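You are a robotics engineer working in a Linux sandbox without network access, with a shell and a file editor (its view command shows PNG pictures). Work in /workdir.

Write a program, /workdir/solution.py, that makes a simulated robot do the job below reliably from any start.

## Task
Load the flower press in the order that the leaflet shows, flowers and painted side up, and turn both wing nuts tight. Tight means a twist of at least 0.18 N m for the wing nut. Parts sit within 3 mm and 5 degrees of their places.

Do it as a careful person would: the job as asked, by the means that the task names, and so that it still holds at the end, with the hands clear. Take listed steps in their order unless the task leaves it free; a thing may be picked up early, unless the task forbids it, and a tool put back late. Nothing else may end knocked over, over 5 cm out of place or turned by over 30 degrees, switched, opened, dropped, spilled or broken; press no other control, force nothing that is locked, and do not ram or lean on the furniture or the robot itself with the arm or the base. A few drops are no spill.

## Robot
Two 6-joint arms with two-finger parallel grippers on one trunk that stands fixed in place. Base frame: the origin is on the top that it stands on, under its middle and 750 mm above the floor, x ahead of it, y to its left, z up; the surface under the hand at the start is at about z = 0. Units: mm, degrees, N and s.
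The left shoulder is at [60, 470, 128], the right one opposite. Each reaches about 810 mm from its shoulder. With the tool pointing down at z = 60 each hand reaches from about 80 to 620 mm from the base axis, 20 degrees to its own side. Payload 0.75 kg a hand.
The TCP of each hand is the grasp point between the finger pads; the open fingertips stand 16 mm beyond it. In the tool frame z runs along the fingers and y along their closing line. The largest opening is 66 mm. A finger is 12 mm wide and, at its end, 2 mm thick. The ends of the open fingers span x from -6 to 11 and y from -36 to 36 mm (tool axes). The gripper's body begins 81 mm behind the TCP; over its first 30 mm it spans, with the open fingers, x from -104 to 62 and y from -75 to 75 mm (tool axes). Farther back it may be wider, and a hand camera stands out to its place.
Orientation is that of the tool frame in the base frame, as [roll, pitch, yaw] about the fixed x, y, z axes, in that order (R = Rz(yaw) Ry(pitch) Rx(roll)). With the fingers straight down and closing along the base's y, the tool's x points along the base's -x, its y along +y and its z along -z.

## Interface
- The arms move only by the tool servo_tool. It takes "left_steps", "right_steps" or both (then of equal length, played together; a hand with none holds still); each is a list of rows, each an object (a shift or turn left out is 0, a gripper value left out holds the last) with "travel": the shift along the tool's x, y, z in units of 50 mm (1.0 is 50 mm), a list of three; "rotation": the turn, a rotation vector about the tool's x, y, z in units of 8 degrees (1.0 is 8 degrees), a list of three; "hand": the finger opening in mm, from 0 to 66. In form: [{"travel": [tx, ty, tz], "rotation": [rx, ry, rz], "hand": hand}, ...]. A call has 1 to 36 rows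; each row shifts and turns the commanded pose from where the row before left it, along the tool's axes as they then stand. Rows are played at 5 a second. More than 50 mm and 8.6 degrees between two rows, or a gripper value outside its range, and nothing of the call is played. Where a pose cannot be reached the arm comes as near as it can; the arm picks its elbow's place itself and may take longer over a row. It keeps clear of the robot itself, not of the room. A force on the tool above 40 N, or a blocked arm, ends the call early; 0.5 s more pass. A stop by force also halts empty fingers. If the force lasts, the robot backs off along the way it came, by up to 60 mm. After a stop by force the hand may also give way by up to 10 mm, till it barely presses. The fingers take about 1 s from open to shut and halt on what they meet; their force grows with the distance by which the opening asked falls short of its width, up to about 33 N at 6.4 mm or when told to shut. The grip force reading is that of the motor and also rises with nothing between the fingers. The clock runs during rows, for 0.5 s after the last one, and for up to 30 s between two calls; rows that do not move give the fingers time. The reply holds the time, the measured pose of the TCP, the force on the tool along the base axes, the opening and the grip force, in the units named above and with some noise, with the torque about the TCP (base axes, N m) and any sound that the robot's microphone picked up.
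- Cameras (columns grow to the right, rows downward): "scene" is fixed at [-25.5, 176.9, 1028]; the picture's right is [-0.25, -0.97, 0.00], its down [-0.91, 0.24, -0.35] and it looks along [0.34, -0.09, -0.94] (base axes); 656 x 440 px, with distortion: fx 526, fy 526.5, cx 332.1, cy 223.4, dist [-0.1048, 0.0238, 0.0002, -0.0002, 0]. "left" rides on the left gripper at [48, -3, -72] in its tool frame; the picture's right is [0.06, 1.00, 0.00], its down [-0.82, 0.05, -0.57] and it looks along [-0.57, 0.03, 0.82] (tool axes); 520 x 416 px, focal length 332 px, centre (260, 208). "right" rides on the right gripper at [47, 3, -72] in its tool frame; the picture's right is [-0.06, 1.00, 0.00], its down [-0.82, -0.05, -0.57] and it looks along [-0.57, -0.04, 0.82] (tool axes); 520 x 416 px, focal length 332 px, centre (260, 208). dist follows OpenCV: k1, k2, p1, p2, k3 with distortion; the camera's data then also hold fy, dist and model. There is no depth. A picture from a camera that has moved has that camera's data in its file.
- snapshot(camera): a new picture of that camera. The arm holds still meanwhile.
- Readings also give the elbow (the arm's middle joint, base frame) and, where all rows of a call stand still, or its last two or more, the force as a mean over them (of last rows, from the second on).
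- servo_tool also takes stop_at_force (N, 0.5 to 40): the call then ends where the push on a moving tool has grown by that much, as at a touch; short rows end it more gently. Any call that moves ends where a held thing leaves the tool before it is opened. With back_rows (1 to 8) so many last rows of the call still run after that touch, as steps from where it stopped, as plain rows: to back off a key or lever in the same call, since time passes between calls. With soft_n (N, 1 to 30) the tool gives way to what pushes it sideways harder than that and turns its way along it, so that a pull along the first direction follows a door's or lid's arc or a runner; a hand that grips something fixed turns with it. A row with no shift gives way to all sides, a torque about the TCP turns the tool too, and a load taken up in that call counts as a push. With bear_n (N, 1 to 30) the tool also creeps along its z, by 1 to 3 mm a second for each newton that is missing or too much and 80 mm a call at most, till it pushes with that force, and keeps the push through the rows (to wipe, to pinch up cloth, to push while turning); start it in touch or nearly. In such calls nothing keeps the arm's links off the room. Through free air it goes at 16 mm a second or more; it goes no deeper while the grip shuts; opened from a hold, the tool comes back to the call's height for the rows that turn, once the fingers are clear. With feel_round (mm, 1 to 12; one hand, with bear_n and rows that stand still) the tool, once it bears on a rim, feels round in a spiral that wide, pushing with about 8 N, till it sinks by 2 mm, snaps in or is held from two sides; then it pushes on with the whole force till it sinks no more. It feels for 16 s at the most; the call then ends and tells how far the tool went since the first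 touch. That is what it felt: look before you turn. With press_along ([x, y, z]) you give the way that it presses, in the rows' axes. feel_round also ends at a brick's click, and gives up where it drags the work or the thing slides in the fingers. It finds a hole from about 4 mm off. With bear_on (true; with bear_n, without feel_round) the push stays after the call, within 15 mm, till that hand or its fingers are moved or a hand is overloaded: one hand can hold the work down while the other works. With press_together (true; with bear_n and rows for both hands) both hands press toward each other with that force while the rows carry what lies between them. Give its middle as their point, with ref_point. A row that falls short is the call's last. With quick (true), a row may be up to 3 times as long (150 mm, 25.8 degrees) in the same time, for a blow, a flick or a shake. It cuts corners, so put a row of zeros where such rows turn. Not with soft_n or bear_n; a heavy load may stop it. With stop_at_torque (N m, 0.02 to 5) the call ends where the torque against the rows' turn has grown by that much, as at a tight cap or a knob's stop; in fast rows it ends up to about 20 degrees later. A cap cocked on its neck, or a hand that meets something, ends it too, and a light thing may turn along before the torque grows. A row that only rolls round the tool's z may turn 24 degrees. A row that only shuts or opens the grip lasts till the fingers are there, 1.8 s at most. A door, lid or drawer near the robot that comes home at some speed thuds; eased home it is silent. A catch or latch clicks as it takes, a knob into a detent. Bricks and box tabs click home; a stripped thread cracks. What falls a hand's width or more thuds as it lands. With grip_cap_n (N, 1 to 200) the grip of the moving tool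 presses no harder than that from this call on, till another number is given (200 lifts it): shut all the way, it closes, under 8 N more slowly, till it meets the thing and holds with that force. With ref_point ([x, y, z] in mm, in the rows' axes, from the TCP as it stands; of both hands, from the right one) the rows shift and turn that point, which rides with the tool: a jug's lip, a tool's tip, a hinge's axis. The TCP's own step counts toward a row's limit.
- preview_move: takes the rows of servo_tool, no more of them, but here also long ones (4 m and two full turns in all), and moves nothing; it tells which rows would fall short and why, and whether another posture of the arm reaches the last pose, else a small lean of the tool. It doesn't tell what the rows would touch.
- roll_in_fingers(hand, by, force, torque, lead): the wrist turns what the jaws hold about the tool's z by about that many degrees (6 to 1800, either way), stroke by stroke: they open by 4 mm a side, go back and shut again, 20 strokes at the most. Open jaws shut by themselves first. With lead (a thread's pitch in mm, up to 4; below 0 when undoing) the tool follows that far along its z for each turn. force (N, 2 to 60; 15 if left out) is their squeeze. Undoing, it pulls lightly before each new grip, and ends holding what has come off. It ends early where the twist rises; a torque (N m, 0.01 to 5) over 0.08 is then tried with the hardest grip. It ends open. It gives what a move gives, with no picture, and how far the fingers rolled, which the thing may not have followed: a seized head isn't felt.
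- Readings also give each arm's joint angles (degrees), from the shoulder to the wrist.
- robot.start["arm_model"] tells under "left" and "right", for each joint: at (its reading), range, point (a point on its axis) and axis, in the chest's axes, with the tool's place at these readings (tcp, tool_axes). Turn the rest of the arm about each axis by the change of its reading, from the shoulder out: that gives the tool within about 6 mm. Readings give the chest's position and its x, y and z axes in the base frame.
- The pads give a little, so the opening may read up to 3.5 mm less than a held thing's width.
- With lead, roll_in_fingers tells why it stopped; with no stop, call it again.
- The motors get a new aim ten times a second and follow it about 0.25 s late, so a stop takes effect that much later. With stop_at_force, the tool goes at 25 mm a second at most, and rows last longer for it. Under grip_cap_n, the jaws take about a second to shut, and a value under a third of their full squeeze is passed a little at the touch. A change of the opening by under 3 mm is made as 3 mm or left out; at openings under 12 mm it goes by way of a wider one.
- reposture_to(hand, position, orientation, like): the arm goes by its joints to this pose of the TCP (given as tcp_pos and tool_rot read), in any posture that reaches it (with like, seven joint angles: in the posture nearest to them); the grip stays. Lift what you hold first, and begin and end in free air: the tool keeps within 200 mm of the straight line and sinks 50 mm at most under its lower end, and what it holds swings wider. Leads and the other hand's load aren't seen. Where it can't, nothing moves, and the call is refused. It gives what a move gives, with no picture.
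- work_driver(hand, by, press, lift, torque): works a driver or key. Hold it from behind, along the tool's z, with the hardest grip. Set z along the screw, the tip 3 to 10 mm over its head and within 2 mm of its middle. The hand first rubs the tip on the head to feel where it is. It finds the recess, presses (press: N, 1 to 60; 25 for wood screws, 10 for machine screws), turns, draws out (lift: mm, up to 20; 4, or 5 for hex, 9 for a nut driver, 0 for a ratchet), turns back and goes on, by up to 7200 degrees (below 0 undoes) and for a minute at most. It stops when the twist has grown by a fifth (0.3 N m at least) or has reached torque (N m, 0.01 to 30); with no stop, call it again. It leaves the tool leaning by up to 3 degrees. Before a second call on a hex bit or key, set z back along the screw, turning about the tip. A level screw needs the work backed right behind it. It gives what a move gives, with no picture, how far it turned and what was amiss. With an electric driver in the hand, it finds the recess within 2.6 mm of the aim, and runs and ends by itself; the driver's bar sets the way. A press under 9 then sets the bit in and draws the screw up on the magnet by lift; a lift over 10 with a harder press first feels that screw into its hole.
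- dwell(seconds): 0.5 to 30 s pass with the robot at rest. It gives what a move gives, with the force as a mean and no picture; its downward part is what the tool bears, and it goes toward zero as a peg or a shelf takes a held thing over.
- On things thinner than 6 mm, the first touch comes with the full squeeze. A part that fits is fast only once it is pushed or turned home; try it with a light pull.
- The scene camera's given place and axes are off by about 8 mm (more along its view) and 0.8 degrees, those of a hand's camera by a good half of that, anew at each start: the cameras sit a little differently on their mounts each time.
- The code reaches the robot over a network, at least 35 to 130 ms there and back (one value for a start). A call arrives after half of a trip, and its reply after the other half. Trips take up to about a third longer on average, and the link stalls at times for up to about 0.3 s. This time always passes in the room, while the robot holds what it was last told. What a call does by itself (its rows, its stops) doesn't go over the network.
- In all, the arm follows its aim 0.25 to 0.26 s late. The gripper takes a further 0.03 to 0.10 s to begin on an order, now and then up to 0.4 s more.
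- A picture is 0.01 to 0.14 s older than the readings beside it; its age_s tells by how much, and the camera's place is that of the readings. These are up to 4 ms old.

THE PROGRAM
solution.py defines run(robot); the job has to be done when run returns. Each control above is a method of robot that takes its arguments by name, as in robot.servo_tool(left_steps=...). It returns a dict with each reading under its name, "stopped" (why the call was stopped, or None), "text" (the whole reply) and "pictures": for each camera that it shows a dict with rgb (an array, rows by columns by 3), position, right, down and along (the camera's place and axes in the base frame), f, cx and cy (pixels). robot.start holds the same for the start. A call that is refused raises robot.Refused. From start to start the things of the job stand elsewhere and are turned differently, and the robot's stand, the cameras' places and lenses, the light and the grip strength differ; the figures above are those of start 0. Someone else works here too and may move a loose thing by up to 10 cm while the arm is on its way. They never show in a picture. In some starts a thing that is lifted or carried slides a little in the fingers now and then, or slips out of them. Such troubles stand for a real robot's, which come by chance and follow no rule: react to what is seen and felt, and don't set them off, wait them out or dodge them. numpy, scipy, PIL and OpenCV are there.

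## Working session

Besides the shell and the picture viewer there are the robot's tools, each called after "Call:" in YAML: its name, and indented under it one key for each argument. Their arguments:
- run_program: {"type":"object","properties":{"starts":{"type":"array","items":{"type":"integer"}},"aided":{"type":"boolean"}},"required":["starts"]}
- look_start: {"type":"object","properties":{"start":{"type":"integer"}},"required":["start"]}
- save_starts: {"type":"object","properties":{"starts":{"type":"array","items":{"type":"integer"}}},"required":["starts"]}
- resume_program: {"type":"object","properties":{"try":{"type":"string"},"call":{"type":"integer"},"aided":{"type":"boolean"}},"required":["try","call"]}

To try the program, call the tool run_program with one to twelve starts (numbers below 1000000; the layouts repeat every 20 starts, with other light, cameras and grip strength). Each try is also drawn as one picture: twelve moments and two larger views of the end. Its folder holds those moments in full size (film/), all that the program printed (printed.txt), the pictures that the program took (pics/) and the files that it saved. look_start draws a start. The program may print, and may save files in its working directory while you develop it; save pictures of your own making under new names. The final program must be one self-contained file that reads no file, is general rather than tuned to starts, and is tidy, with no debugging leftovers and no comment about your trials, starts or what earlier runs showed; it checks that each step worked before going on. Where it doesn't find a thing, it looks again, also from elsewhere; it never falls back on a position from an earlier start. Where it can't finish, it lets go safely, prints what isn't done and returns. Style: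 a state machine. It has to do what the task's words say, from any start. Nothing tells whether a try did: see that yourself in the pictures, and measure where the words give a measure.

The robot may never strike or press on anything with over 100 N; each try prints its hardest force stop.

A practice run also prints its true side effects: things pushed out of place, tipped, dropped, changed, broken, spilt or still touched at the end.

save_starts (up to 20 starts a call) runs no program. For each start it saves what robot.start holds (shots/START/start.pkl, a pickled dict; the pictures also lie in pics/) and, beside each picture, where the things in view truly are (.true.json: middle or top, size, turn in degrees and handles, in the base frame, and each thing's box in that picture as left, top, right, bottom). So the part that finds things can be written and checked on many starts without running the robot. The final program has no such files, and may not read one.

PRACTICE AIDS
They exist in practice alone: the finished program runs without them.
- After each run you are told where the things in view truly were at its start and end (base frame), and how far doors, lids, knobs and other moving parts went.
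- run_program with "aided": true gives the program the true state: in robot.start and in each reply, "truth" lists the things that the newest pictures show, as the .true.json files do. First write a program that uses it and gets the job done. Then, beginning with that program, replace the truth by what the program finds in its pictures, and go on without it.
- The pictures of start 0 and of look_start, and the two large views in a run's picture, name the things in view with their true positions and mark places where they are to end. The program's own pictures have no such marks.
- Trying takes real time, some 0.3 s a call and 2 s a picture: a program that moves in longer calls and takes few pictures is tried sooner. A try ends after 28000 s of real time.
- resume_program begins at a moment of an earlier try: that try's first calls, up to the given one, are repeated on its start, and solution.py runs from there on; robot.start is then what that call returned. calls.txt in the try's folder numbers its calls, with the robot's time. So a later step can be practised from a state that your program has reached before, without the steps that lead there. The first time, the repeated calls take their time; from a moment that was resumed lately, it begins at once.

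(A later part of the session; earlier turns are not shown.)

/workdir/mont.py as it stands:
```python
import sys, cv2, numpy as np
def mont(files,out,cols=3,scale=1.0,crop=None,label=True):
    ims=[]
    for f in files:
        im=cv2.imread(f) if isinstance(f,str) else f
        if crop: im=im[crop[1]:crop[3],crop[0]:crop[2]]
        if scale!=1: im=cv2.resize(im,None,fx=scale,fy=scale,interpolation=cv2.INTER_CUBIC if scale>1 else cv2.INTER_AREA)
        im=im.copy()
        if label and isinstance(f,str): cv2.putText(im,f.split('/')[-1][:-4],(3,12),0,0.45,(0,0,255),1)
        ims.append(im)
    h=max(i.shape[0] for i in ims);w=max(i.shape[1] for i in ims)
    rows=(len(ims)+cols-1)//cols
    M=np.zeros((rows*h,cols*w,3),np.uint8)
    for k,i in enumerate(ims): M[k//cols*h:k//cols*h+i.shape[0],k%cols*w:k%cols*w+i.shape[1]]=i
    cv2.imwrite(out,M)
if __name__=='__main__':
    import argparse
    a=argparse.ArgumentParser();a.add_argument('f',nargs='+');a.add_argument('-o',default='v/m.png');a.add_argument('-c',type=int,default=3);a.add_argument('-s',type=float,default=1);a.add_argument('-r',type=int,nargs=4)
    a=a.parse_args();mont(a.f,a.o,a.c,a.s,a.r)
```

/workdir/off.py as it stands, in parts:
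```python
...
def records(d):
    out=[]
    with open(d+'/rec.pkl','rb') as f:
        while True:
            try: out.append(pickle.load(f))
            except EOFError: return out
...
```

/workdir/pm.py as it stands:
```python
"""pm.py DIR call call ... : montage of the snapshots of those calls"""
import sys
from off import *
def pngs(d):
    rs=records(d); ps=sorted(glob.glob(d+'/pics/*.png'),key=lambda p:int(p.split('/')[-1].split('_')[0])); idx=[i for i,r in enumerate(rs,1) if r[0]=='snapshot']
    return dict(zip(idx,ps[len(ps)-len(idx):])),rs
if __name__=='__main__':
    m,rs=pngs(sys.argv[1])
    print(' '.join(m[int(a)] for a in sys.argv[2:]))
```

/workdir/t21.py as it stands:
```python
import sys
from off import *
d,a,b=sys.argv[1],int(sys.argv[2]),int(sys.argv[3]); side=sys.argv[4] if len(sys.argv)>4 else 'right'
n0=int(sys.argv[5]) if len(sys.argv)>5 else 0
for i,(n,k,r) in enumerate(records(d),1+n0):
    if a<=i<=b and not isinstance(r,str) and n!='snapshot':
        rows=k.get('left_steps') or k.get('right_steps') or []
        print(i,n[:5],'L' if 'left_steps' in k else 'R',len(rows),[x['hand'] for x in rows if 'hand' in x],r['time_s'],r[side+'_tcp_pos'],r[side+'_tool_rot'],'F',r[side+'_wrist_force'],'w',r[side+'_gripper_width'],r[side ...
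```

```bash
cd /workdir; python3 t21.py runs/044_start29 452 487 right | cut -c1-200; python3 pm.py runs/044_start29 452 453 454 455 456 457 458 459 460 461 462 463 464 465 466 467 468 469 470 471 472 473 474 475 476 477 478 479 480
```

```text
452 servo R 3 [] 883.5 [301.8, -433.8, 36.5] [-176.5, 1.9, 134.9] F [1.0, 0.4, -5.0] w 20.9 21.9 
453 servo R 18 [] 887.7 [336.7, -6.8, 101.5] [-176.6, 3.5, 176.1] F [-7.6, -11.7, -2.1] w 20.9 22.0 
456 servo R 15 [] 891.5 [335.4, -6.9, 85.2] [-176.9, 3.8, 176.6] F [-3.2, -5.7, -2.1] w 20.6 22.1 
457 servo R 14 [] 894.9 [337.7, -5.7, 88.9] [-177.3, 4.1, 176.5] F [-3.1, -5.2, -3.3] w 20.6 22.3 
458 servo R 14 [] 898.2 [337.7, -5.4, 92.0] [-177.7, 4.2, 176.5] F [1.7, 3.0, 1.1] w 20.6 21.7 
459 servo R 14 [] 901.9 [337.9, -4.1, 93.2] [-178.2, 4.4, 176.5] F [0.2, 1.0, -0.9] w 20.6 22.1 
460 servo R 14 [] 905.2 [335.7, -3.9, 93.1] [-177.8, 4.2, 176.5] F [5.8, 8.8, 1.9] w 20.6 22.3 
461 servo R 14 [] 908.6 [337.0, -6.0, 92.9] [-177.9, 4.1, 176.5] F [4.9, 9.0, 2.4] w 20.6 22.1 
462 servo R 13 [] 912.0 [333.4, -6.0, 80.1] [-176.6, 3.5, 177.1] F [0.7, -0.7, 0.7] w 5.0 21.5 stopped in row 13 (right hand): the held thing left the tool
463 servo R 9 [] 914.4 [334.5, -4.1, 79.8] [-176.7, 3.6, 176.4] F [-3.6, -3.9, 0.9] w 5.0 21.3 
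465 servo R 5 [] 916.8 [335.5, -2.8, 94.9] [-177.8, 4.3, 176.2] F [3.2, 5.9, -5.7] w 5.0 22.3 
467 servo R 3 [21.0] 919.0 [336.0, -1.8, 102.5] [-178.7, 4.7, 176.2] F [3.3, 7.0, -1.8] w 21.1 0.1 
468 servo R 1 [] 919.8 [336.0, -2.7, 118.8] [-178.3, 4.6, 175.8] F [-4.0, -7.4, -2.8] w 21.1 0.0 
469 servo R 15 [66.0] 923.4 [271.0, -205.5, 197.0] [-176.7, -3.5, -88.2] F [4.0, 7.3, 1.1] w 66.0 0.0 
470 repos R 0 [] 924.3 [270.6, -206.4, 194.7] [-177.0, -3.9, -88.2] F [-0.5, -1.7, 1.2] w 66.0 0.0 
471 servo L 3 [66.0] 925.5 [270.6, -206.4, 194.4] [-177.0, -3.9, -88.2] F [-0.9, -1.1, 2.2] w 66.0 0.1 
472 servo R 7 [66.0] 927.5 [232.7, -57.7, 229.9] [-175.2, -6.5, -113.4] F [-4.3, -9.9, -5.1] w 66.0 0.0 
474 servo R 13 [66.0] 930.8 [316.6, -409.3, 201.8] [-174.7, -20.6, -166.5] F [4.6, 1.0, 1.6] w 66.0 0.0 
476 servo R 8 [66.0] 933.1 [214.8, -439.1, 100.2] [-175.5, 4.5, -162.8] F [-0.1, 2.2, 4.4] w 66.0 0.0 
478 servo R 8 [66.0] 935.4 [252.3, -428.5, 107.0] [-175.4, -20.8, -164.3] F [-1.2, -0.4, 2.1] w 66.0 0.1 
480 servo R 12 [37.6] 938.6 [250.5, -433.7, 51.7] [-178.2, 3.4, 123.0] F [0.5, 0.3, 3.4] w 37.9 0.0 
481 servo R 16 [] 942.4 [256.6, -430.8, 38.3] [176.2, 4.9, 123.2] F [-2.8, -0.7, -1.7] w 37.9 0.0 
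482 servo R 14 [] 945.8 [263.6, -429.8, 41.1] [175.7, 5.0, 122.7] F [1.8, 1.4, -2.0] w 37.9 0.1 
483 servo R 14 [] 949.2 [261.9, -429.6, 40.7] [175.6, 4.8, 122.9] F [0.8, -0.1, -1.7] w 37.9 0.1 
484 servo R 8 [] 951.3 [252.6, -432.2, 21.8] [-179.0, 3.3, 123.0] F [-5.5, -1.1, 19.4] w 38.4 1.1 
485 servo R 1 [] 952.1 [252.7, -432.1, 21.9] [-179.0, 3.3, 123.4] F [1.8, 1.3, 3.5] w 38.4 0.7 
486 servo R 3 [0.0] 958.0 [253.0, -431.4, 21.7] [-179.2, 3.2, 123.4] F [2.6, 0.8, 0.5] w 13.4 22.2 
487 servo R 3 [29.4] 959.6 [253.3, -431.2, 21.8] [-179.3, 3.2, 123.3] F [-1.0, -0.6, -0.3] w 29.5 0.1 Traceback (most recent call last):
  File "/workdir/pm.py", line 9, in <module>
    print(' '.join(m[int(a)] for a in sys.argv[2:]))
          ~~~~~~~~^^^^^^^^^^^^^^^^^^^^^^^^^^^^^^^^^
  File "/workdir/pm.py", line 9, in <genexpr>
    print(' '.join(m[int(a)] for a in sys.argv[2:]))
                   ~^^^^^^^^
KeyError: 452
```

```bash
cd /workdir; python3 - <<'E'
import pm
m,recs=pm.pngs('runs/044_start29')
print([c for c in m if 450<c<540])
for c in (479,495,497):
    if c in m: print(c,[(t['name'],t['centre'],t['tilt']) for t in recs[c-1][2].get('truth',[]) if 'wash' in t['name']])
E
python3 mont.py $(python3 pm.py runs/044_start29 454 464 466 479 495 497) -o v/m.png -c 3 -s 0.8
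```

```text
[454, 455, 464, 466, 473, 475, 477, 479, 493, 496, 498, 500, 502, 504, 506, 508, 510, 512, 514, 516, 519, 521, 523, 525, 527, 529, 531, 533, 535, 537, 539]
479 [('washer', [248.0, -427.0, 15.0], 0), ('washer', [246.0, 2.0, 63.0], 90)]Traceback (most recent call last):
  File "/workdir/pm.py", line 9, in <module>
    print(' '.join(m[int(a)] for a in sys.argv[2:]))
          ~~~~~~~~^^^^^^^^^^^^^^^^^^^^^^^^^^^^^^^^^
  File "/workdir/pm.py", line 9, in <genexpr>
    print(' '.join(m[int(a)] for a in sys.argv[2:]))
                   ~^^^^^^^^
KeyError: 495
usage: mont.py [-h] [-o O] [-c C] [-s S] [-r R R R R] f [f ...]
mont.py: error: the following arguments are required: f
```

View /workdir/v/m.png

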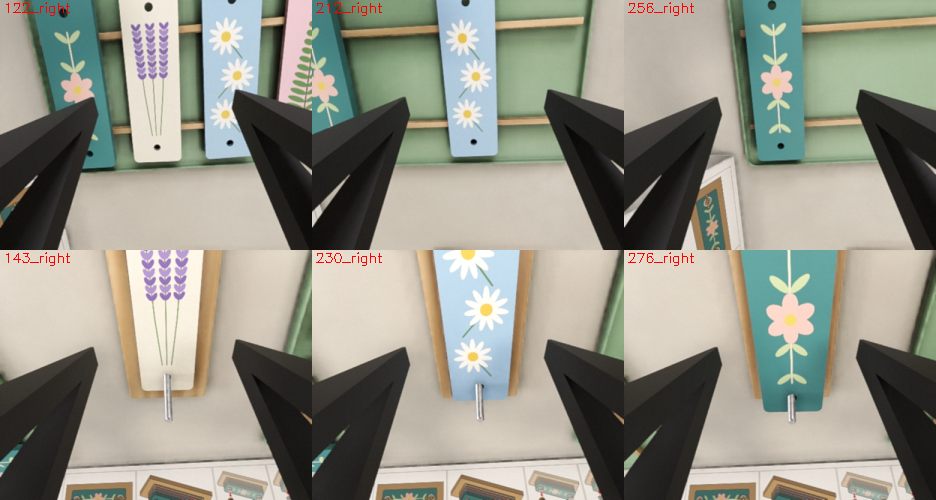

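```bash
cd /workdir; python3 mont.py $(python3 pm.py runs/044_start29 454 464 466 479 496 498) -o v/m.png -c 3 -s 0.8; python3 - <<'E'
import pm
m,recs=pm.pngs('runs/044_start29')
for c in (479,496,498): print(c,[(t['name'],t['centre'],t['tilt']) for t in recs[c-1][2].get('truth',[]) if 'wash' in t['name']])
E
```

```text
479 [('washer', [248.0, -427.0, 15.0], 0), ('washer', [246.0, 2.0, 63.0], 90)]
496 [('washer', [243.0, -426.0, 15.0], 90), ('washer', [246.0, 2.0, 63.0], 90)]
498 [('washer', [243.0, -426.0, 15.0], 90), ('washer', [246.0, 2.0, 63.0], 90)]
```

View /workdir/v/m.png

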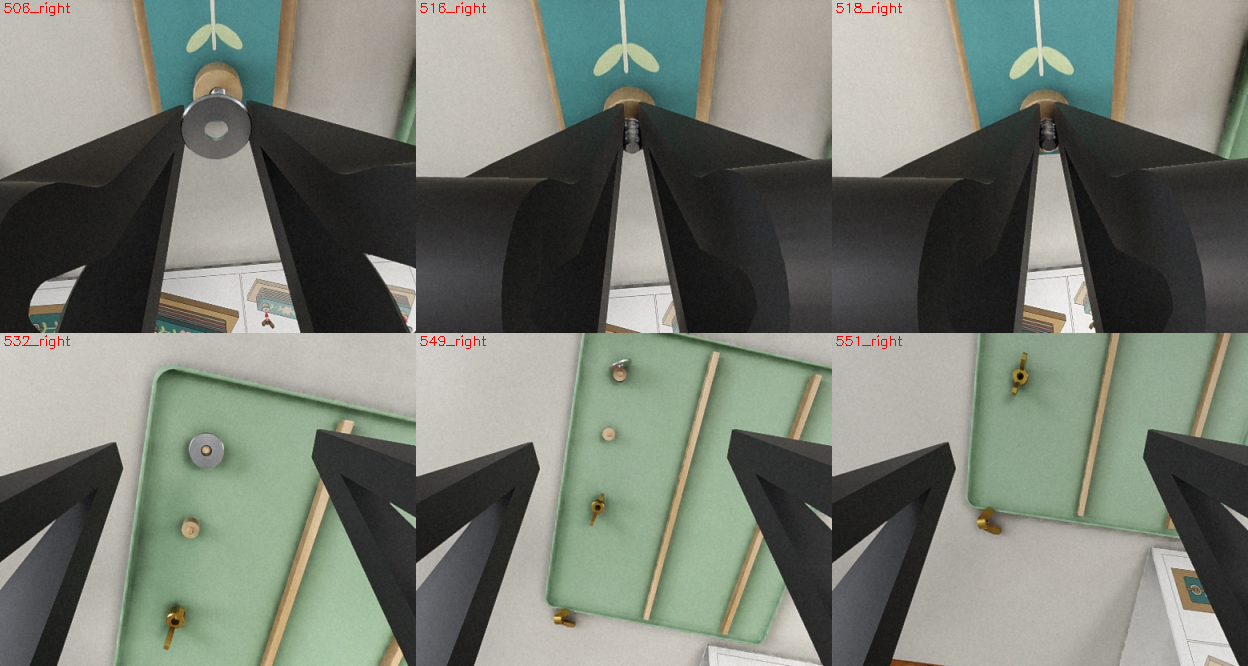

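```bash
cd /workdir; grep -A400 "STATE tighten" runs/044_start30/out.txt | cut -c1-250 | sed 's/np.float64//g' | head -120
```

```text
STATE tighten None t 858 call 443 real 1038 [273.97  -5.63   1.42] [([275.0, -6.0, 41.0], -178.0, 0)]
  pressing 878 [ 1.45 -1.03  1.3 ] [-7.8, 11.1, 18.2]
  nut 880 [206.95 -11.48  90.03  90.73   0.55  -0.13] 0.86 55.0 [([207.0, -9.0, 85.0], -90.0, 0), ([343.0, -8.0, 85.0], -90.0, 0)]
  meet 894 q6 70 [-0.27  0.27 -8.68  0.22  0.89 -0.6 ] 0.9 66.0 [207.07 -11.6   91.27] [([275.0, -9.0, 41.0], -180.0, 0)]
  stroke 896 0.0 78.91979336307867 [0.0] None 30.8
  meet 899 q6 -29 [ 0.55  0.32 -7.51 -0.11  0.94  0.2 ] 0.96 70.0 [207.27 -11.98  91.03] [([275.0, -9.0, 41.0], -180.0, 0)]
  stroke 902 78.91979336307867 179.57054819811174 [0.0] None 31.2
  meet 904 q6 -30 [-0.35  0.23 -7.08 -0.1   0.93  0.73] 0.96 70.0 [207.29 -11.38  90.51] [([275.0, -9.0, 41.0], -180.0, 0)]
  stroke 908 258.4903415611904 180.33435141391962 [0.0] None 31.2
  meet 911 q6 -30 [-0.02 -0.02 -5.86 -0.11  0.96  0.57] 0.96 70.0 [207.32 -11.86  89.98] [([275.0, -9.0, 41.0], -180.0, 0)]
  stroke 914 438.82469297511 180.80187088173292 [0.0] None 31.2
  meet 918 q6 -30 [-0.33  0.15 -5.03  0.14  1.01  0.65] 0.96 70.0 [207.49 -11.59  89.36] [([275.0, -9.0, 41.0], -180.0, 0)]
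  stroke 922 619.626563856843 180.85969868405937 [0.0] None 31.6
  meet 927 q6 -30 [ 0.98  0.03 -3.96  0.19  1.21  0.19] 0.97 71.0 [207.55 -12.26  89.08] [([275.0, -10.0, 41.0], -180.0, 0)]
  meet 929 q6 -30 [ 1.04  0.01 -4.41  0.2   1.18  0.2 ] 0.96 70.0 [207.48 -12.01  88.93] [([275.0, -10.0, 41.0], -180.0, 0)]
  meet 931 q6 -30 [ 1.09  0.15 -4.98  0.26  1.1   0.1 ] 0.95 69.0 [207.35 -12.08  89.11] [([275.0, -10.0, 41.0], -180.0, 0)]
  stroke 935 800.4862625409023 180.21430492998863 [0.0] None 31.6
  meet 939 q6 -30 [-0.34  0.49 -4.26  0.05  1.03  0.57] 0.96 70.0 [207.25 -11.44  88.58] [([275.0, -9.0, 41.0], 180.0, 0)]
  meet 941 q6 -30 [-0.55  0.62 -5.07 -0.06  0.93  0.49] 0.96 70.0 [207.48 -11.36  88.6 ] [([275.0, -9.0, 41.0], 180.0, 0)]
  stroke 945 980.700567470891 180.31782067461359 [0.0] None 31.6
  meet 949 q6 -30 [ 0.96  0.61 -4.71  0.02  0.87 -0.01] 0.97 71.0 [207.49 -12.44  88.04] [([275.0, -10.0, 41.0], -180.0, 0)]
  stroke 952 1161.0183881455046 180.27427470826166 [0.0] None 31.6
  meet 957 q6 -30 [-0.43 -0.39 -5.14  0.2   0.77  0.29] 0.95 69.0 [207.18 -10.17  87.67] [([275.0, -9.0, 41.0], 179.0, 0)]
  stroke 960 1341.2926628537662 179.94124153725136 [0.0] None 31.6
  meet 965 q6 -30 [ 0.13  0.25 -4.49  0.06  0.9  -0.07] 0.93 68.0 [207.46 -11.26  86.81] [([275.0, -9.0, 41.0], 180.0, 0)]
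  meet 967 q6 -30 [ 0.23  0.26 -5.17  0.17  0.85 -0.1 ] 0.95 69.0 [207.26 -11.36  86.99] [([275.0, -9.0, 41.0], 180.0, 0)]
  stroke 975 1521.2339043910174 184.0 [0.0, 0.04, 0.01, 0.03, 0.03, 0.0, 0.07, 0.01, 0.05] None 31.6
  meet 980 q6 -26 [ 0.26  0.56 -4.91 -0.02  0.83 -0.32] 0.93 68.0 [207.16 -11.82  86.54] [([275.0, -10.0, 41.0], 180.0, 0)]
  stroke 988 1705.2339043910174 184.0 [0.0, 0.04, 0.04, 0.01, 0.02, 0.04, 0.07, 0.03, 0.08] None 31.6
  meet 992 q6 -22 [-0.22  0.28 -5.67 -0.12  0.59  0.51] 0.93 68.0 [207.22 -11.65  85.78] [([275.0, -10.0, 41.0], 180.0, 0)]
  stroke 1001 1889.2339043910174 184.0 [0.0, 0.04, 0.03, 0.0, 0.05, 0.02, 0.05, 0.05, 0.07] None 31.6
  meet 1006 q6 -18 [-0.21  0.23 -6.52 -0.33  0.62  0.43] 0.95 69.0 [207.19 -11.74  85.22] [([275.0, -10.0, 41.0], 180.0, 0)]
  stroke 1012 2073.2339043910174 117.57142857142857 [0.0, 0.06, 0.04, 0.11, 0.2, 0.38, 0.48] None 31.2
STATE check_base None t 1026 call 562 real 1843 [273.97  -5.63   1.42] [([275.0, -9.0, 41.0], 180.0, 0)]
STATE fetch_base None t 1028 call 564 real 1845 [274.48 -11.43  -0.02] [([275.0, -9.0, 41.0], 180.0, 0)]
STATE study None t 1028 call 564 real 1845 [274.48 -11.43  -0.02] [([275.0, -9.0, 41.0], 180.0, 0)]
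STATE tighten None t 1028 call 564 real 1845 [274.48 -11.43  -0.02] [([275.0, -9.0, 41.0], 180.0, 0)]
  pressing 1039 [-3.05 -1.44  2.85] [-7.0, 17.2, 21.8]
  nut 1041 [343.8  -11.58  89.8   89.21   0.52  -0.07] 0.97 64.0 [([208.0, -8.0, 79.0], -114.0, 0), ([344.0, -10.0, 85.0], -91.0, 0)]
  meet 1058 q6 58 [-0.9   0.39 -7.81  0.    1.1  -0.12] 0.97 71.0 [343.99 -11.9   90.51] [([276.0, -9.0, 41.0], 180.0, 0)]
  stroke 1060 0.0 91.58052517948383 [0.0] None 31.2
  meet 1065 q6 -30 [ 1.29 -0.53 -7.95  0.16  1.03  0.5 ] 0.96 70.0 [344.54 -13.11  90.57] [([276.0, -10.0, 41.0], 179.0, 0)]
  stroke 1068 91.58052517948383 180.4378690665799 [0.0] None 30.8
  meet 1071 q6 -30 [-0.18 -0.14 -5.9   0.24  0.95  0.83] 0.99 72.0 [344.73 -12.23  89.82] [([277.0, -10.0, 41.0], 180.0, 0)]
  stroke 1075 272.01839424606374 180.5430668191314 [0.0] None 31.2
  meet 1079 q6 -30 [ 0.09 -0.49 -6.88  0.11  0.97 -0.16] 0.97 71.0 [344.96 -12.2   89.3 ] [([277.0, -10.0, 41.0], 180.0, 0)]
  stroke 1082 452.56146106519515 179.90122078077079 [0.0] None 31.2
  meet 1087 q6 -30 [ 1.12 -0.89 -7.63  0.09  0.79  0.11] 0.96 70.0 [345.13 -12.43  88.95] [([277.0, -10.0, 41.0], 180.0, 0)]
  stroke 1090 632.4626818459659 180.22374920491526 [0.0] None 31.2
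  meet 1093 q6 -30 [-0.12 -1.11 -7.49  0.08  0.77  1.13] 0.99 72.0 [345.49 -11.52  88.5 ] [([277.0, -10.0, 41.0], -180.0, 0)]
  stroke 1096 812.6864310508812 180.67340247131594 [0.0] None 31.2
  meet 1099 q6 -30 [ 0.52 -0.87 -8.25  0.05  0.89 -0.14] 0.96 70.0 [345.42 -12.45  88.06] [([277.0, -10.0, 41.0], -180.0, 0)]
  stroke 1102 993.3598335221972 180.17396272123878 [0.0] None 30.8
  meet 1105 q6 -30 [ 0.2  -1.13 -6.51  0.05  0.66  0.58] 0.96 70.0 [345.52 -12.53  87.72] [([277.0, -10.0, 41.0], -180.0, 0)]
  stroke 1108 1173.533796243436 180.18261109382712 [0.0] None 31.2
  meet 1111 q6 -30 [ 1.35 -1.75 -6.29  0.16  0.89 -0.28] 0.96 68.0 [345.66 -12.5   87.02] [([277.0, -10.0, 41.0], -180.0, 0)]
  stroke 1114 1353.716407337263 179.88780635696037 [0.0] None 31.2
  meet 1117 q6 -30 [ 0.19 -1.76 -6.04  0.1   0.59  0.16] 0.96 70.0 [345.74 -12.04  86.54] [([278.0, -10.0, 41.0], -180.0, 0)]
  stroke 1125 1533.6042136942233 184.0 [0.0, 0.06, 0.01, 0.02, 0.04, 0.06, 0.03, 0.02, 0.0] None 31.2
  meet 1129 q6 -27 [ 1.5  -1.57 -6.59 -0.02  0.87 -0.91] 0.94 67.0 [345.79 -13.23  85.91] [([278.0, -11.0, 41.0], 180.0, 0)]
  stroke 1137 1717.6042136942233 184.0 [0.0, 0.04, -0.01, 0.04, 0.05, 0.04, 0.01, 0.01, 0.03] None 31.2
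  meet 1140 q6 -21 [ 0.18 -1.77 -6.31 -0.08  0.94  0.98] 0.96 70.0 [345.99 -12.51  85.49] [([278.0, -11.0, 41.0], -180.0, 0)]
  stroke 1148 1901.6042136942233 184.0 [0.0, 0.06, 0.03, 0.03, -0.02, 0.05, 0.01, 0.04, 0.01] None 31.2
  meet 1152 q6 -19 [ 1.51 -2.83 -6.81 -0.23  0.77 -0.86] 0.93 62.0 [346.09 -13.51  85.01] [([278.0, -11.0, 41.0], 180.0, 0)]
  stroke 1160 2085.6042136942233 184.0 [0.0, 0.01, 0.02, 0.07, 0.1, -0.01, 0.02, 0.09, 0.07] None 31.2
  meet 1162 q6 -14 [-0.51 -2.25 -6.87 -0.08  0.64 -0.06] 0.94 68.0 [346.59 -12.62  84.66] [([278.0, -11.0, 41.0], -180.0, 0)]
  stroke 1172 2269.6042136942233 183.85714285714286 [0.0, 0.06, 0.07, 0.13, 0.08, 0.08, 0.14, 0.07, 0.01] stopped in row 1 (right hand): the held thing left the tool; the commanded pose is now the measured one 1.2
TROUBLE 1172 call 667 tighten the wrist was stopped while turning a nut stopped in row 1 (right hand): the held thing left the tool; the commanded pose is now the measured one
STATE check_base None t 1192 call 676 real 2880 [274.48 -11.43  -0.02] [([291.0, -20.0, 41.0], 176.0, 0)]
STATE fetch_base None t 1194 call 678 real 2883 [290.89 -22.43  -4.23] [([291.0, -20.0, 41.0], 176.0, 0)]
STATE study None t 1222 call 691 real 2952 [268.14  -6.22   0.18] [([269.0, -4.0, 41.0], 180.0, 0)]
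STATE tighten None t 1222 call 691 real 2952 [268.14  -6.22   0.18] [([269.0, -4.0, 41.0], 180.0, 0)]
  pressing 1236 [ 0.24 -1.73  2.92] [-5.3, 17.6, 25.1]
  nut 1239 [ 336.18   -7.37   84.2  -116.31    0.07   -0.07] 0.79 50.0 [([201.0, -7.0, 79.0], -112.0, 0), ([337.0, -5.0, 78.0], 65.0, 0)]
  meet 1255 q6 -95 [  1.08  -1.44 -14.26  -1.16   1.17   1.71] 0.88 64.0 [337.28  -7.02  84.16] [([269.0, -6.0, 41.0], -179.0, 0)]
  meet 1258 q6 -95 [  0.98  -1.36 -13.2   -1.01   1.05   1.92] 0.88 65.0 [337.34  -6.91  84.42] [([269.0, -7.0, 41.0], -179.0, 0)]
  meet 1260 q6 -95 [  1.07  -0.28 -12.52  -0.8    1.16   1.92] 0.89 65.0 [337.39  -7.19  84.36] [([269.0, -7.0, 41.0], -179.0, 0)]
  meet 1263 q6 -95 [  1.2   -0.52 -12.64  -0.84   1.18   1.96] 0.89 65.0 [337.42  -7.12  84.27] [([269.0, -7.0, 41.0], -179.0, 0)]
  meet 1266 q6 -95 [ 1.23  0.11 -9.19 -0.34  1.24  1.71] 0.92 67.0 [337.4   -7.3   84.23] [([269.0, -7.0, 41.0], -179.0, 0)]
  stroke 1273 2453.461356551366 156.57142857142856 [0.0, 0.05, 0.06, 0.1, 0.09, 0.09, 0.2, -0.05] None 1.6
  nut 1278 [338.97  -4.3   83.85 166.64   0.36   0.17] 0.97 69.0 [([203.0, -9.0, 79.0], -110.0, 0), ([339.0, -2.0, 79.0], -14.0, 0)]
  meet 1292 q6 -18 [ -0.35  -0.14 -15.57  -0.23   0.44   0.26] 0.95 70.0 [339.23  -4.32  84.03] [([271.0, -6.0, 41.0], -177.0, 0)]
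  meet 1295 q6 -18 [ -0.42  -0.29 -15.6   -0.4    0.55   0.58] 0.96 71.0 [339.24  -4.33  84.03] [([271.0, -6.0, 41.0], -177.0, 0)]
  meet 1298 q6 -18 [  0.69  -0.32 -15.51  -0.26   0.8    0.99] 0.93 69.0 [339.46  -4.23  84.26] [([271.0, -6.0, 41.0], -177.0, 0)]
  meet 1300 q6 -18 [  0.37  -0.58 -15.66  -0.46   0.52   1.64] 0.95 70.0 [339.43  -4.24  83.89] [([271.0, -6.0, 41.0], -177.0, 0)]
  meet 1303 q6 -18 [  0.24  -0.51 -15.62  -0.37   0.43   1.88] 0.96 70.0 [339.49  -4.4   83.86] [([271.0, -6.0, 41.0], -177.0, 0)]
  nut 1305 [339.04  -4.35  83.96 168.19   0.34   0.12] 0.93 66.0 [([204.0, -9.0, 79.0], -110.0, 0), ([339.0, -2.0, 79.0], -12.0, 0)]
  meet 1316 q6 -20 [ -0.73  -0.87 -15.55  -0.22   0.36   0.61] 0.96 71.0 [339.33  -4.24  84.01] [([271.0, -6.0, 41.0], -177.0, 0)]
  meet 1318 q6 -20 [ -0.51  -0.72 -15.68  -0.23   0.39   0.38] 0.93 69.0 [339.32  -4.3   84.04] [([272.0, -6.0, 41.0], -177.0, 0)]
  meet 1321 q6 -20 [ -1.15  -0.61 -15.48  -0.14   0.3    0.57] 0.95 70.0 [339.63  -4.3   84.05] [([272.0, -6.0, 41.0], -177.0, 0)]
  meet 1324 q6 -20 [ -1.02  -0.88 -10.85  -0.1    1.02   0.45] 0.96 70.0 [339.71  -4.34  84.53] [([272.0, -6.0, 41.0], -177.0, 0)]
  stroke 1328 2610.0327851227944 69.0 [0.0, 0.11, 0.1, -0.19] None 20.0
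  nut 1332 [339.96  -2.66  84.4  134.01   0.6    0.01] 0.96 69.0 [([204.0, -9.0, 79.0], -109.0, 0), ([340.0, 0.0, 79.0], -46.0, 0)]
  meet 1343 q6 14 [ -0.63  -1.33 -15.03   0.23   0.68   0.46] 0.91 67.0 [339.98  -2.65  84.43] [([272.0, -5.0, 41.0], -176.0, 0)]
  meet 1346 q6 14 [ -0.69  -1.22 -13.     0.11   0.57   0.47] 0.9 66.0 [340.25  -2.53  84.49] [([272.0, -5.0, 41.0], -176.0, 0)]
  meet 1348 q6 15 [  0.21  -1.29 -13.35   0.11   0.85   0.6 ] 0.89 66.0 [339.9   -2.82  84.26] [([272.0, -5.0, 41.0], -176.0, 0)]
  meet 1351 q6 14 [  0.07  -1.2  -10.34  -0.05   1.25   0.43] 0.89 65.0 [340.17  -2.53  84.36] [([272.0, -5.0, 41.0], -176.0, 0)]
  stroke 1354 2679.0327851227944 30.0 [0.0, 0.41, -0.01] None 26.0
  nut 1358 [340.49  -0.47  84.55 132.13   0.64   0.08] 0.96 68.0 [([205.0, -9.0, 79.0], -109.0, 0), ([341.0, 2.0, 79.0], -48.0, 0)]
  meet 1376 q6 17 [ -0.57  -0.22 -15.34   0.69   0.01   0.87] 0.92 67.0 [340.7   -0.14  83.84] [([273.0, -4.0, 41.0], -175.0, 0)]
  meet 1378 q6 17 [  0.05  -0.45 -15.21   0.51   0.37   1.43] 0.88 64.0 [340.75  -0.45  84.13] [([273.0, -4.0, 41.0], -175.0, 0)]
  meet 1381 q6 17 [ -0.75  -0.68 -15.5    0.52   0.26   1.99] 0.93 68.0 [340.9   -0.19  83.71] [([273.0, -4.0, 41.0], -175.0, 0)]
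  meet 1384 q6 17 [ -0.62  -0.46 -11.22   0.4    0.81   1.78] 0.89 66.0 [340.87  -0.33  84.56] [([273.0, -4.0, 41.0], -175.0, 0)]
  stroke 1387 2709.0327851227944 40.14285714285714 [0.0, 0.22, -0.04] None 18.4
  nut 1391 [341.14   2.1   84.54 135.44   0.49   0.04] 1.0 72.0 [([206.0, -9.0, 79.0], -107.0, 0), ([341.0, 4.0, 79.0], -45.0, 0)]
  meet 1402 q6 13 [ -1.01  -0.44 -15.2    0.65   0.38   0.96] 0.88 65.0 [341.56   2.34  84.21] [([274.0, -2.0, 41.0], -174.0, 0)]
  meet 1405 q6 13 [ -0.88  -0.47 -14.38   0.51   0.37   1.95] 0.89 65.0 [341.38   2.32  84.6 ] [([274.0, -2.0, 41.0], -174.0, 0)]
  meet 1407 q6 13 [ -1.39  -0.31 -14.96   0.6    0.28   2.19] 0.9 66.0 [341.35   2.21  84.26] [([274.0, -2.0, 41.0], -174.0, 0)]
  meet 1410 q6 13 [-0.97 -0.52 -8.66  0.16  0.87  1.79] 0.89 65.0 [341.42   2.49  84.38] [([274.0, -2.0, 41.0], -174.0, 0)]
  stroke 1413 2749.1756422656517 46.0 [0.0, 0.06, 0.32] None 20.0
  nut 1418 [341.85   4.16  84.48 134.41   0.5    0.05] 1.0 73.0 [([207.0, -9.0, 79.0], -107.0, 0), ([342.0, 6.0, 79.0], -46.0, 0)]
  meet 1432 q6 14 [ -1.4   -1.32 -11.34   0.32   0.82   0.52] 0.88 64.0 [342.1    4.26  84.43] [([275.0, -1.0, 41.0], -174.0, 0)]
  stroke 1435 2795.1756422656517 39.42857142857142 [0.0, 0.23, -0.02] None 18.8
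  nut 1440 [342.43   6.78  84.18 136.07   0.51   0.07] 0.97 72.0 [([208.0, -8.0, 79.0], -106.0, 0), ([343.0, 9.0, 79.0], -44.0, 0)]
  meet 1454 q6 13 [ -2.25   0.36 -15.27   0.42   0.31   0.56] 0.88 65.0 [342.55   7.19  84.1 ] [([275.0, 1.0, 41.0], -173.0, 0)]
  meet 1456 q6 13 [ -1.21  -0.22 -12.76   0.14   0.9    0.69] 0.89 66.0 [342.62   7.24  84.34] [([275.0, 1.0, 41.0], -173.0, 0)]
  meet 1459 q6 13 [ -1.16  -0.65 -12.34   0.1    0.87   0.91] 0.89 65.0 [342.51   7.38  84.51] [([275.0, 1.0, 41.0], -173.0, 0)]
  meet 1462 q6 13 [ -0.91  -0.62 -10.21  -0.     0.89   0.67] 0.89 65.0 [342.7    7.11  84.29] [([275.0, 1.0, 41.0], -173.0, 0)]
  stroke 1465 2834.6042136942233 42.28571428571428 [0.0, 0.19, -0.02] None 18.4
  nut 1470 [342.74   9.48  84.17 136.87   0.47   0.14] 0.99 72.0 [([209.0, -8.0, 79.0], -105.0, 0), ([343.0, 12.0, 79.0], -43.0, 0)]
```

```bash
cd /workdir; cat t21.py; python3 - <<'E'
from off import *
np.set_printoptions(precision=2,suppress=True,linewidth=200)
for i,(n,k,r) in enumerate(records('runs/044_start30'),1):
    if (645<=i<=676 or 705<=i<=722) and n!='snapshot' and not isinstance(r,str):
        rows=k.get('right_steps') or []
        print(i,n[:5],'L' if 'left_steps' in k else 'R',len(rows),round(sum(x.get('rotation',[0,0,0])[2] for x in rows)*8),r['right_tcp_pos'],r['right_tool_rot'],'F',r['right_wrist_force'],'T',r['right_wrist_torque'],r['right_gripper_width'],r['right_finger_force'],'| L',r['left_tcp_pos'],r['left_wrist_force'],r.get('sound') or '')
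E
```

```text
import sys
from off import *
d,a,b=sys.argv[1],int(sys.argv[2]),int(sys.argv[3]); side=sys.argv[4] if len(sys.argv)>4 else 'right'
n0=int(sys.argv[5]) if len(sys.argv)>5 else 0
for i,(n,k,r) in enumerate(records(d),1+n0):
    if a<=i<=b and not isinstance(r,str) and n!='snapshot':
        rows=k.get('left_steps') or k.get('right_steps') or []
        print(i,n[:5],'L' if 'left_steps' in k else 'R',len(rows),[x['hand'] for x in rows if 'hand' in x],r['time_s'],r[side+'_tcp_pos'],r[side+'_tool_rot'],'F',r[side+'_wrist_force'],'w',r[side+'_gripper_width'],r[side+'_finger_force'],(r['stopped'] or '')[:60])
645 servo R 3 0 [342.5, -11.3, 80.7] [177.5, 0.4, -104.0] F [-4.3, -7.1, -0.2] T [0.2, -0.21, 0.0] 48.4 0.1 | L [181.0, 17.7, 37.1] [-1.4, 2.1, 15.3] 
646 servo R 1 0 [342.5, -11.4, 80.7] [177.5, 0.4, -104.0] F [-2.9, -2.5, -2.1] T [0.18, -0.02, 0.0] 48.4 0.0 | L [181.0, 17.7, 37.1] [-0.9, 0.9, 15.8] 
648 servo R 2 1 [345.2, -13.1, 80.8] [177.6, 0.3, -105.1] F [3.3, 3.6, -0.2] T [-0.18, -0.18, -0.01] 31.2 33.2 | L [181.0, 17.7, 37.1] [-1.9, 1.0, 14.7] 
649 servo R 1 23 [345.4, -13.1, 80.7] [177.7, -0.6, -127.7] F [7.1, 10.2, 5.0] T [-0.05, 0.35, 0.01] 31.2 33.3 | L [181.0, 17.7, 37.1] [-1.3, 1.3, 16.0] 
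650 servo R 1 23 [345.4, -13.2, 80.8] [178.2, -1.4, -150.7] F [-1.9, -2.7, -0.8] T [0.15, 0.09, 0.02] 31.2 33.7 | L [181.0, 17.7, 37.1] [-1.1, 0.3, 15.7] 
651 servo R 1 23 [345.2, -13.2, 81.2] [178.9, -2.1, -173.7] F [-4.1, -6.4, -0.2] T [0.32, -0.05, 0.07] 31.2 33.2 | L [181.0, 17.7, 37.1] [-1.6, 2.7, 14.3] 
652 servo R 1 23 [345.0, -13.1, 81.2] [179.8, -2.4, 163.4] F [0.1, -1.9, 1.0] T [-0.09, 0.01, 0.1] 31.2 33.1 | L [181.0, 17.7, 37.1] [-0.6, 2.3, 14.4] 
653 servo R 1 23 [345.0, -13.1, 81.2] [-179.2, -2.3, 140.3] F [1.0, -0.7, -0.1] T [0.05, 0.08, -0.01] 31.2 33.1 | L [181.0, 17.7, 37.1] [-1.7, 1.6, 14.6] 
654 servo R 1 23 [344.9, -12.9, 81.1] [-178.4, -1.8, 117.2] F [0.4, -1.5, -0.2] T [0.11, 0.0, 0.02] 31.2 33.2 | L [181.0, 17.7, 37.1] [-1.5, 1.3, 15.1] 
655 servo R 1 23 [344.7, -12.7, 81.2] [-177.9, -1.1, 94.5] F [5.0, 7.3, 0.8] T [-0.19, 0.37, 0.09] 31.2 33.4 | L [181.0, 17.6, 37.1] [-1.7, -0.2, 14.1] 
656 servo R 1 23 [344.6, -12.6, 81.1] [-177.6, -0.2, 71.5] F [-2.2, -3.1, -0.6] T [0.26, 0.02, 0.07] 31.2 32.9 | L [181.1, 17.6, 37.1] [-1.8, 1.5, 15.2] 
657 servo R 9 -180 [343.1, -12.4, 80.3] [177.5, 0.1, -109.4] F [-3.5, -4.9, -2.2] T [0.25, -0.09, -0.01] 48.0 0.1 | L [181.2, 17.6, 37.1] [-2.2, 1.6, 14.6] 
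659 servo R 2 0 [345.0, -13.4, 80.7] [177.7, 0.0, -109.1] F [-2.9, -5.2, 0.4] T [0.22, -0.24, 0.03] 31.2 33.4 | L [181.2, 17.6, 37.1] [-1.0, 1.8, 15.3] 
660 servo R 1 23 [345.4, -13.9, 80.4] [178.0, -0.8, -131.8] F [1.6, 0.2, -0.4] T [0.02, 0.24, 0.06] 30.8 32.7 | L [181.2, 17.6, 37.1] [-1.4, 1.0, 14.4] 
661 servo R 1 23 [345.6, -14.3, 80.6] [178.3, -1.7, -154.6] F [-3.2, -6.0, -0.3] T [0.21, 0.02, 0.07] 31.2 33.0 | L [181.2, 17.6, 37.1] [-1.5, 2.4, 15.1] 
662 servo R 1 23 [345.9, -14.2, 80.5] [179.1, -2.2, -177.5] F [2.8, 2.5, 0.0] T [-0.16, 0.19, 0.13] 31.2 32.8 | L [181.2, 17.6, 37.1] [-0.7, 1.0, 14.8] 
663 servo R 1 23 [345.8, -14.1, 80.5] [180.0, -2.4, 159.3] F [0.4, -1.5, 0.3] T [0.15, 0.09, 0.08] 30.8 33.0 | L [181.2, 17.6, 37.1] [-1.9, 2.4, 15.7] 
664 servo R 1 23 [345.7, -14.0, 80.3] [-179.1, -2.2, 136.2] F [4.2, 2.7, -0.4] T [0.09, 0.09, 0.08] 30.8 32.9 | L [181.2, 17.6, 37.1] [-1.1, 1.5, 14.8] 
665 servo R 1 23 [345.4, -13.7, 80.2] [-178.3, -1.6, 113.4] F [4.9, 5.7, 0.6] T [-0.15, 0.04, 0.14] 30.8 32.7 | L [181.4, 17.4, 37.1] [-0.5, -0.5, 14.0] 
666 servo R 1 23 [345.3, -13.7, 79.8] [-177.8, -0.8, 90.8] F [7.3, 9.3, 1.5] T [-0.1, 0.29, 0.07] 31.2 33.0 | L [181.4, 17.4, 37.1] [-1.6, 0.4, 14.6] 
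667 servo R 1 23 [348.6, -14.8, 80.4] [-177.8, -0.1, 66.2] F [5.6, 7.2, -0.7] T [-0.16, 0.23, 0.01] 1.2 32.7 | L [181.2, 17.1, 37.4] [-0.9, 0.7, 0.0] 
668 servo R 3 0 [348.7, -15.2, 79.9] [-177.8, 0.0, 66.1] F [2.3, 1.4, 0.1] T [0.01, 0.07, -0.04] 1.2 33.0 | L [181.2, 17.1, 37.4] [-1.8, 0.9, 0.5] 
669 servo R 3 0 [346.8, -16.2, 117.2] [-177.6, 1.1, 66.5] F [-4.6, -6.5, -8.4] T [0.22, -0.45, 0.0] 1.2 33.1 | L [181.7, 17.1, 37.5] [0.4, 0.6, 1.1] 
670 servo R 36 -152 [285.4, -155.9, 178.8] [177.8, -1.2, -141.1] F [5.8, 9.1, 2.4] T [-0.19, 0.22, -0.07] 66.0 0.1 | L [181.6, 17.0, 37.5] [-0.2, 0.3, -0.1] 
671 servo R 14 -51 [267.4, -202.1, 201.0] [178.0, 1.6, -90.0] F [4.6, 6.1, 0.1] T [0.11, -0.24, -0.06] 66.0 0.0 | L [181.5, 17.0, 37.5] [-0.6, 0.4, 0.2] 
672 repos R 0 0 [267.2, -202.1, 200.3] [178.0, 1.5, -90.0] F [-0.4, 1.6, 3.6] T [-0.03, 0.02, -0.01] 66.0 0.2 | L [181.5, 17.0, 37.5] [0.2, 0.8, -0.7] 
673 servo L 0 0 [267.1, -202.2, 200.0] [177.9, 1.5, -90.0] F [-0.3, -0.3, 2.7] T [0.0, 0.0, -0.01] 66.0 0.1 | L [181.5, 17.0, 37.5] [-0.3, -0.2, 0.4] 
674 servo L 0 0 [267.0, -202.4, 199.6] [177.9, 1.4, -90.0] F [0.8, -0.2, 1.4] T [0.01, 0.01, 0.03] 66.0 0.1 | L [180.5, 78.6, 125.3] [3.9, -6.8, -1.8] 
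675 servo L 0 0 [266.9, -202.6, 199.2] [177.8, 1.3, -90.0] F [-0.2, -0.3, 1.9] T [0.03, 0.03, 0.02] 66.0 0.1 | L [265.6, 207.0, 201.9] [-3.1, 4.2, -2.6] 
676 repos R 0 0 [267.0, -202.7, 198.9] [177.8, 1.3, -90.0] F [-0.7, -0.4, 2.1] T [0.05, 0.05, 0.03] 66.0 0.0 | L [265.6, 206.8, 201.0] [0.6, 0.2, 3.3] 
705 servo R 5 0 [334.5, -8.1, 73.9] [179.2, 2.4, -26.8] F [-0.8, -0.3, -5.2] T [0.25, -0.11, -0.07] 50.0 0.0 | L [175.8, 24.8, 37.2] [-2.6, 9.5, 24.3] 
706 servo R 1 0 [334.6, -7.9, 73.7] [179.2, 2.4, -26.8] F [-6.0, -10.3, -1.6] T [0.02, -0.06, -0.03] 50.0 0.1 | L [175.8, 24.8, 37.2] [-3.3, 9.8, 23.9] 
708 servo R 5 0 [335.1, -7.4, 74.2] [179.4, 2.4, -26.8] F [5.4, 8.7, -2.3] T [-0.1, 0.08, -0.01] 50.0 0.0 | L [175.8, 24.7, 37.2] [-2.3, 9.9, 24.4] 
709 servo R 1 0 [335.1, -7.1, 74.3] [179.5, 2.4, -26.8] F [-1.3, -1.4, 2.6] T [-0.22, 0.11, -0.01] 50.0 0.1 | L [176.1, 24.2, 37.0] [-1.6, 9.5, 24.8] 
711 servo R 5 0 [334.9, -7.7, 74.5] [179.3, 2.4, -26.8] F [0.2, 0.9, -5.3] T [0.26, -0.1, -0.04] 50.0 0.0 | L [176.1, 24.1, 37.0] [-3.5, 9.5, 23.9] 
712 servo R 1 0 [334.9, -7.2, 74.1] [179.5, 2.4, -26.8] F [1.6, 4.3, 3.2] T [-0.17, 0.14, -0.02] 50.0 0.0 | L [176.1, 24.1, 37.0] [-3.5, 8.7, 24.0] 
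714 servo R 5 0 [335.0, -7.2, 78.2] [179.8, 2.4, -26.8] F [6.5, 10.9, -1.5] T [-0.23, 0.05, 0.02] 50.0 0.1 | L [176.1, 23.9, 37.0] [-1.8, 8.9, 23.7] 
715 servo R 1 0 [335.2, -6.7, 77.5] [180.0, 2.4, -26.8] F [2.5, 3.9, 2.6] T [-0.21, 0.11, -0.03] 50.0 0.0 | L [176.1, 23.9, 37.0] [-2.4, 8.2, 24.9] 
717 servo R 2 -2 [334.7, -6.7, 75.8] [179.9, 2.5, -25.2] F [-1.4, -1.9, 1.9] T [-0.02, -0.05, -0.01] 29.2 32.8 | L [176.1, 23.8, 37.0] [-2.4, 8.1, 23.3] 
718 servo R 1 23 [334.9, -7.0, 75.7] [178.9, 2.2, -47.5] F [-5.0, -7.3, -0.5] T [0.34, -0.21, 0.05] 29.2 32.9 | L [176.2, 23.7, 37.0] [-3.1, 8.9, 23.2] 
719 servo R 1 23 [336.4, -8.8, 75.2] [178.0, 1.2, -70.6] F [-7.0, -12.6, -0.5] T [0.36, -0.05, 0.06] 29.6 32.7 | L [176.2, 23.7, 37.0] [-1.4, 8.3, 22.5] 
720 servo R 1 23 [336.3, -8.7, 75.1] [177.4, 0.4, -93.4] F [0.6, -0.2, 2.1] T [-0.2, 0.44, 0.1] 29.6 33.3 | L [176.1, 23.7, 37.0] [-2.0, 7.8, 23.3] 
721 servo R 1 23 [336.1, -8.5, 75.1] [177.3, -0.6, -116.4] F [-4.5, -7.5, -0.1] T [0.3, 0.4, 0.09] 29.6 33.2 | L [176.1, 23.7, 37.0] [-2.2, 8.4, 23.3] 
722 servo R 1 23 [335.9, -8.3, 75.2] [177.7, -1.6, -139.5] F [-4.2, -8.8, 0.4] T [0.38, 0.36, 0.09] 29.6 33.3 | L [176.1, 23.7, 37.0] [-1.7, 8.6, 23.5] 
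```

```bash
cd /workdir; grep -A400 "STATE tighten" runs/044_start30/out.txt | sed 's/np.float64//g' | grep -v "meet \|stroke" | tail -n 42 | cut -c1-220
```

```text
  landed 1986 [-0.37 -0.81  3.86  0.92  0.28 -0.01] [-6.7, 10.1, -2.2]
  gripped 36.3 [2.87 0.81 0.14] 32.0
  held 1990 [ 2.52  0.05 -3.16 -1.2   8.12 -0.57] 0.9 46.0 [([213.0, -16.0, 84.0], -106.0, 7), ([347.0, -1.0, 96.0], -45.0, 7)]
STATE fit_nut ('nut', 1) t 1990 call 1172 real 5279 [281.19  -3.77   7.41] [([283.0, -5.0, 52.0], -174.0, 7)]
  grasp 1995 0.88 43.0 [ 2.8  -0.29 -4.27] 31.6
TROUBLE 1995 call 1175 fit_nut the base is not where it was None
STATE check_base ('nut', 1) t 2020 call 1186 real 5385 [281.19  -3.77   7.41] [([288.0, -1.0, 41.0], -176.0, 0)]
STATE fetch_base ('nut', 1) t 2022 call 1188 real 5387 [287.24  -3.23   3.71] [([288.0, -1.0, 41.0], -176.0, 0)]
STATE study ('nut', 1) t 2022 call 1188 real 5387 [287.24  -3.23   3.71] [([288.0, -1.0, 41.0], -176.0, 0)]
STATE fetch_nut ('nut', 1) t 2022 call 1188 real 5387 [287.24  -3.23   3.71] [([288.0, -1.0, 41.0], -176.0, 0)]
  nut 2035 [389.22 -36.73  11.94  92.82  36.54   8.4 ] 0.45 64.0 [([220.0, -5.0, 79.0], -109.0, 0), ([356.0, 3.0, 79.0], -47.0, 0)]
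  nut 2041 [377.28 -24.35  15.09 -21.98  24.31  -4.74] 0.37 51.0 [([220.0, -5.0, 79.0], -109.0, 0), ([356.0, 3.0, 79.0], -47.0, 0)]
  nut 2046 [358.04  -0.66  75.63 132.62   2.82  -2.73] 0.71 88.0 [([220.0, -5.0, 79.0], -109.0, 0), ([356.0, 3.0, 79.0], -47.0, 0)]
  before 2049 [-0.75  0.64  1.3 ] 0.27 19.0
TROUBLE 2049 call 1207 fetch_nut the wing nut is not where it was None
STATE check_base ('nut', 1) t 2055 call 1211 real 5419 [287.24  -3.23   3.71] [([288.0, -1.0, 41.0], -176.0, 0)]
STATE fetch_base ('nut', 1) t 2057 call 1213 real 5421 [287.55  -3.37   3.66] [([288.0, -1.0, 41.0], -176.0, 0)]
STATE study ('nut', 1) t 2057 call 1213 real 5421 [287.55  -3.37   3.66] [([288.0, -1.0, 41.0], -176.0, 0)]
STATE fetch_nut ('nut', 1) t 2057 call 1213 real 5421 [287.55  -3.37   3.66] [([288.0, -1.0, 41.0], -176.0, 0)]
  nut 2064 [355.59   2.97  84.28 132.44   0.28   0.28] 0.94 117.0 [([220.0, -5.0, 79.0], -109.0, 0), ([356.0, 3.0, 79.0], -47.0, 0)]
  before 2068 [ 0.15  0.4  -0.09] 0.96 69.0
  landed 2083 [-0.74 -0.56 -1.25 -0.05 -0.1  -0.01] [-5.2, 7.1, -3.4]
  gripped 36.3 [3.25 0.56 5.25] 35.2
  held 2086 [2.81 0.11 5.21 1.62 5.22 0.62] 0.91 50.0 [([218.0, -3.0, 82.0], -108.0, 4), ([353.0, 7.0, 90.0], -46.0, 4)]
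STATE fit_nut ('nut', 1) t 2086 call 1229 real 5455 [287.55  -3.37   3.66] [([288.0, 4.0, 48.0], -176.0, 4)]
  grasp 2091 0.8 43.0 [ 3.06 -0.48  3.33] 34.0
TROUBLE 2091 call 1232 fit_nut the base is not where it was None
STATE check_base ('nut', 1) t 2112 call 1242 real 5569 [287.55  -3.37   3.66] [([298.0, 6.0, 41.0], -177.0, 0)]
STATE fetch_base ('nut', 1) t 2114 call 1244 real 5571 [297.13   3.55   3.01] [([298.0, 6.0, 41.0], -177.0, 0)]
STATE study ('nut', 1) t 2163 call 1271 real 5662 [289.96   8.16   2.39] [([291.0, 8.0, 41.0], -177.0, 0)]
STATE fetch_nut ('nut', 1) t 2163 call 1271 real 5662 [289.96   8.16   2.39] [([291.0, 8.0, 41.0], -177.0, 0)]
  nut 2173 [386.43 -23.39  18.91 111.37  20.94   2.29] 0.42 53.0 [([223.0, 5.0, 79.0], -110.0, 0), ([358.0, 12.0, 79.0], -48.0, 0)]
  nut 2178 [383.63 -19.78  11.76 -31.27  23.6   -5.12] 0.41 54.0 [([223.0, 5.0, 79.0], -110.0, 0), ([358.0, 12.0, 79.0], -48.0, 0)]
  nut 2183 [358.13  11.75  84.27 131.63   0.55  -0.54] 0.93 115.0 [([223.0, 5.0, 79.0], -110.0, 0), ([358.0, 12.0, 79.0], -48.0, 0)]
  before 2187 [0.3  0.25 0.29] 0.96 68.0
  landed 2205 [ 0.3  -0.05  0.74  0.1  -0.01 -0.27] [-3.5, 6.3, -3.8]
  gripped 36.3 [2.2  0.07 3.26] 34.4
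  held 2208 [1.71 0.1  3.31 0.79 4.61 0.18] 0.92 49.0 [([218.0, 7.0, 82.0], -109.0, 4), ([354.0, 15.0, 89.0], -47.0, 4)]
STATE fit_nut ('nut', 1) t 2208 call 1299 real 5715 [289.96   8.16   2.39] [([288.0, 13.0, 47.0], -176.0, 4)]
  grasp 2213 0.81 43.0 [ 2.05 -0.41  1.73] 33.2
TROUBLE 2213 call 1302 fit_nut the base is not where it was None
END 2238 ['fit a nut', 'tighten a nut', 'tighten a nut']
```

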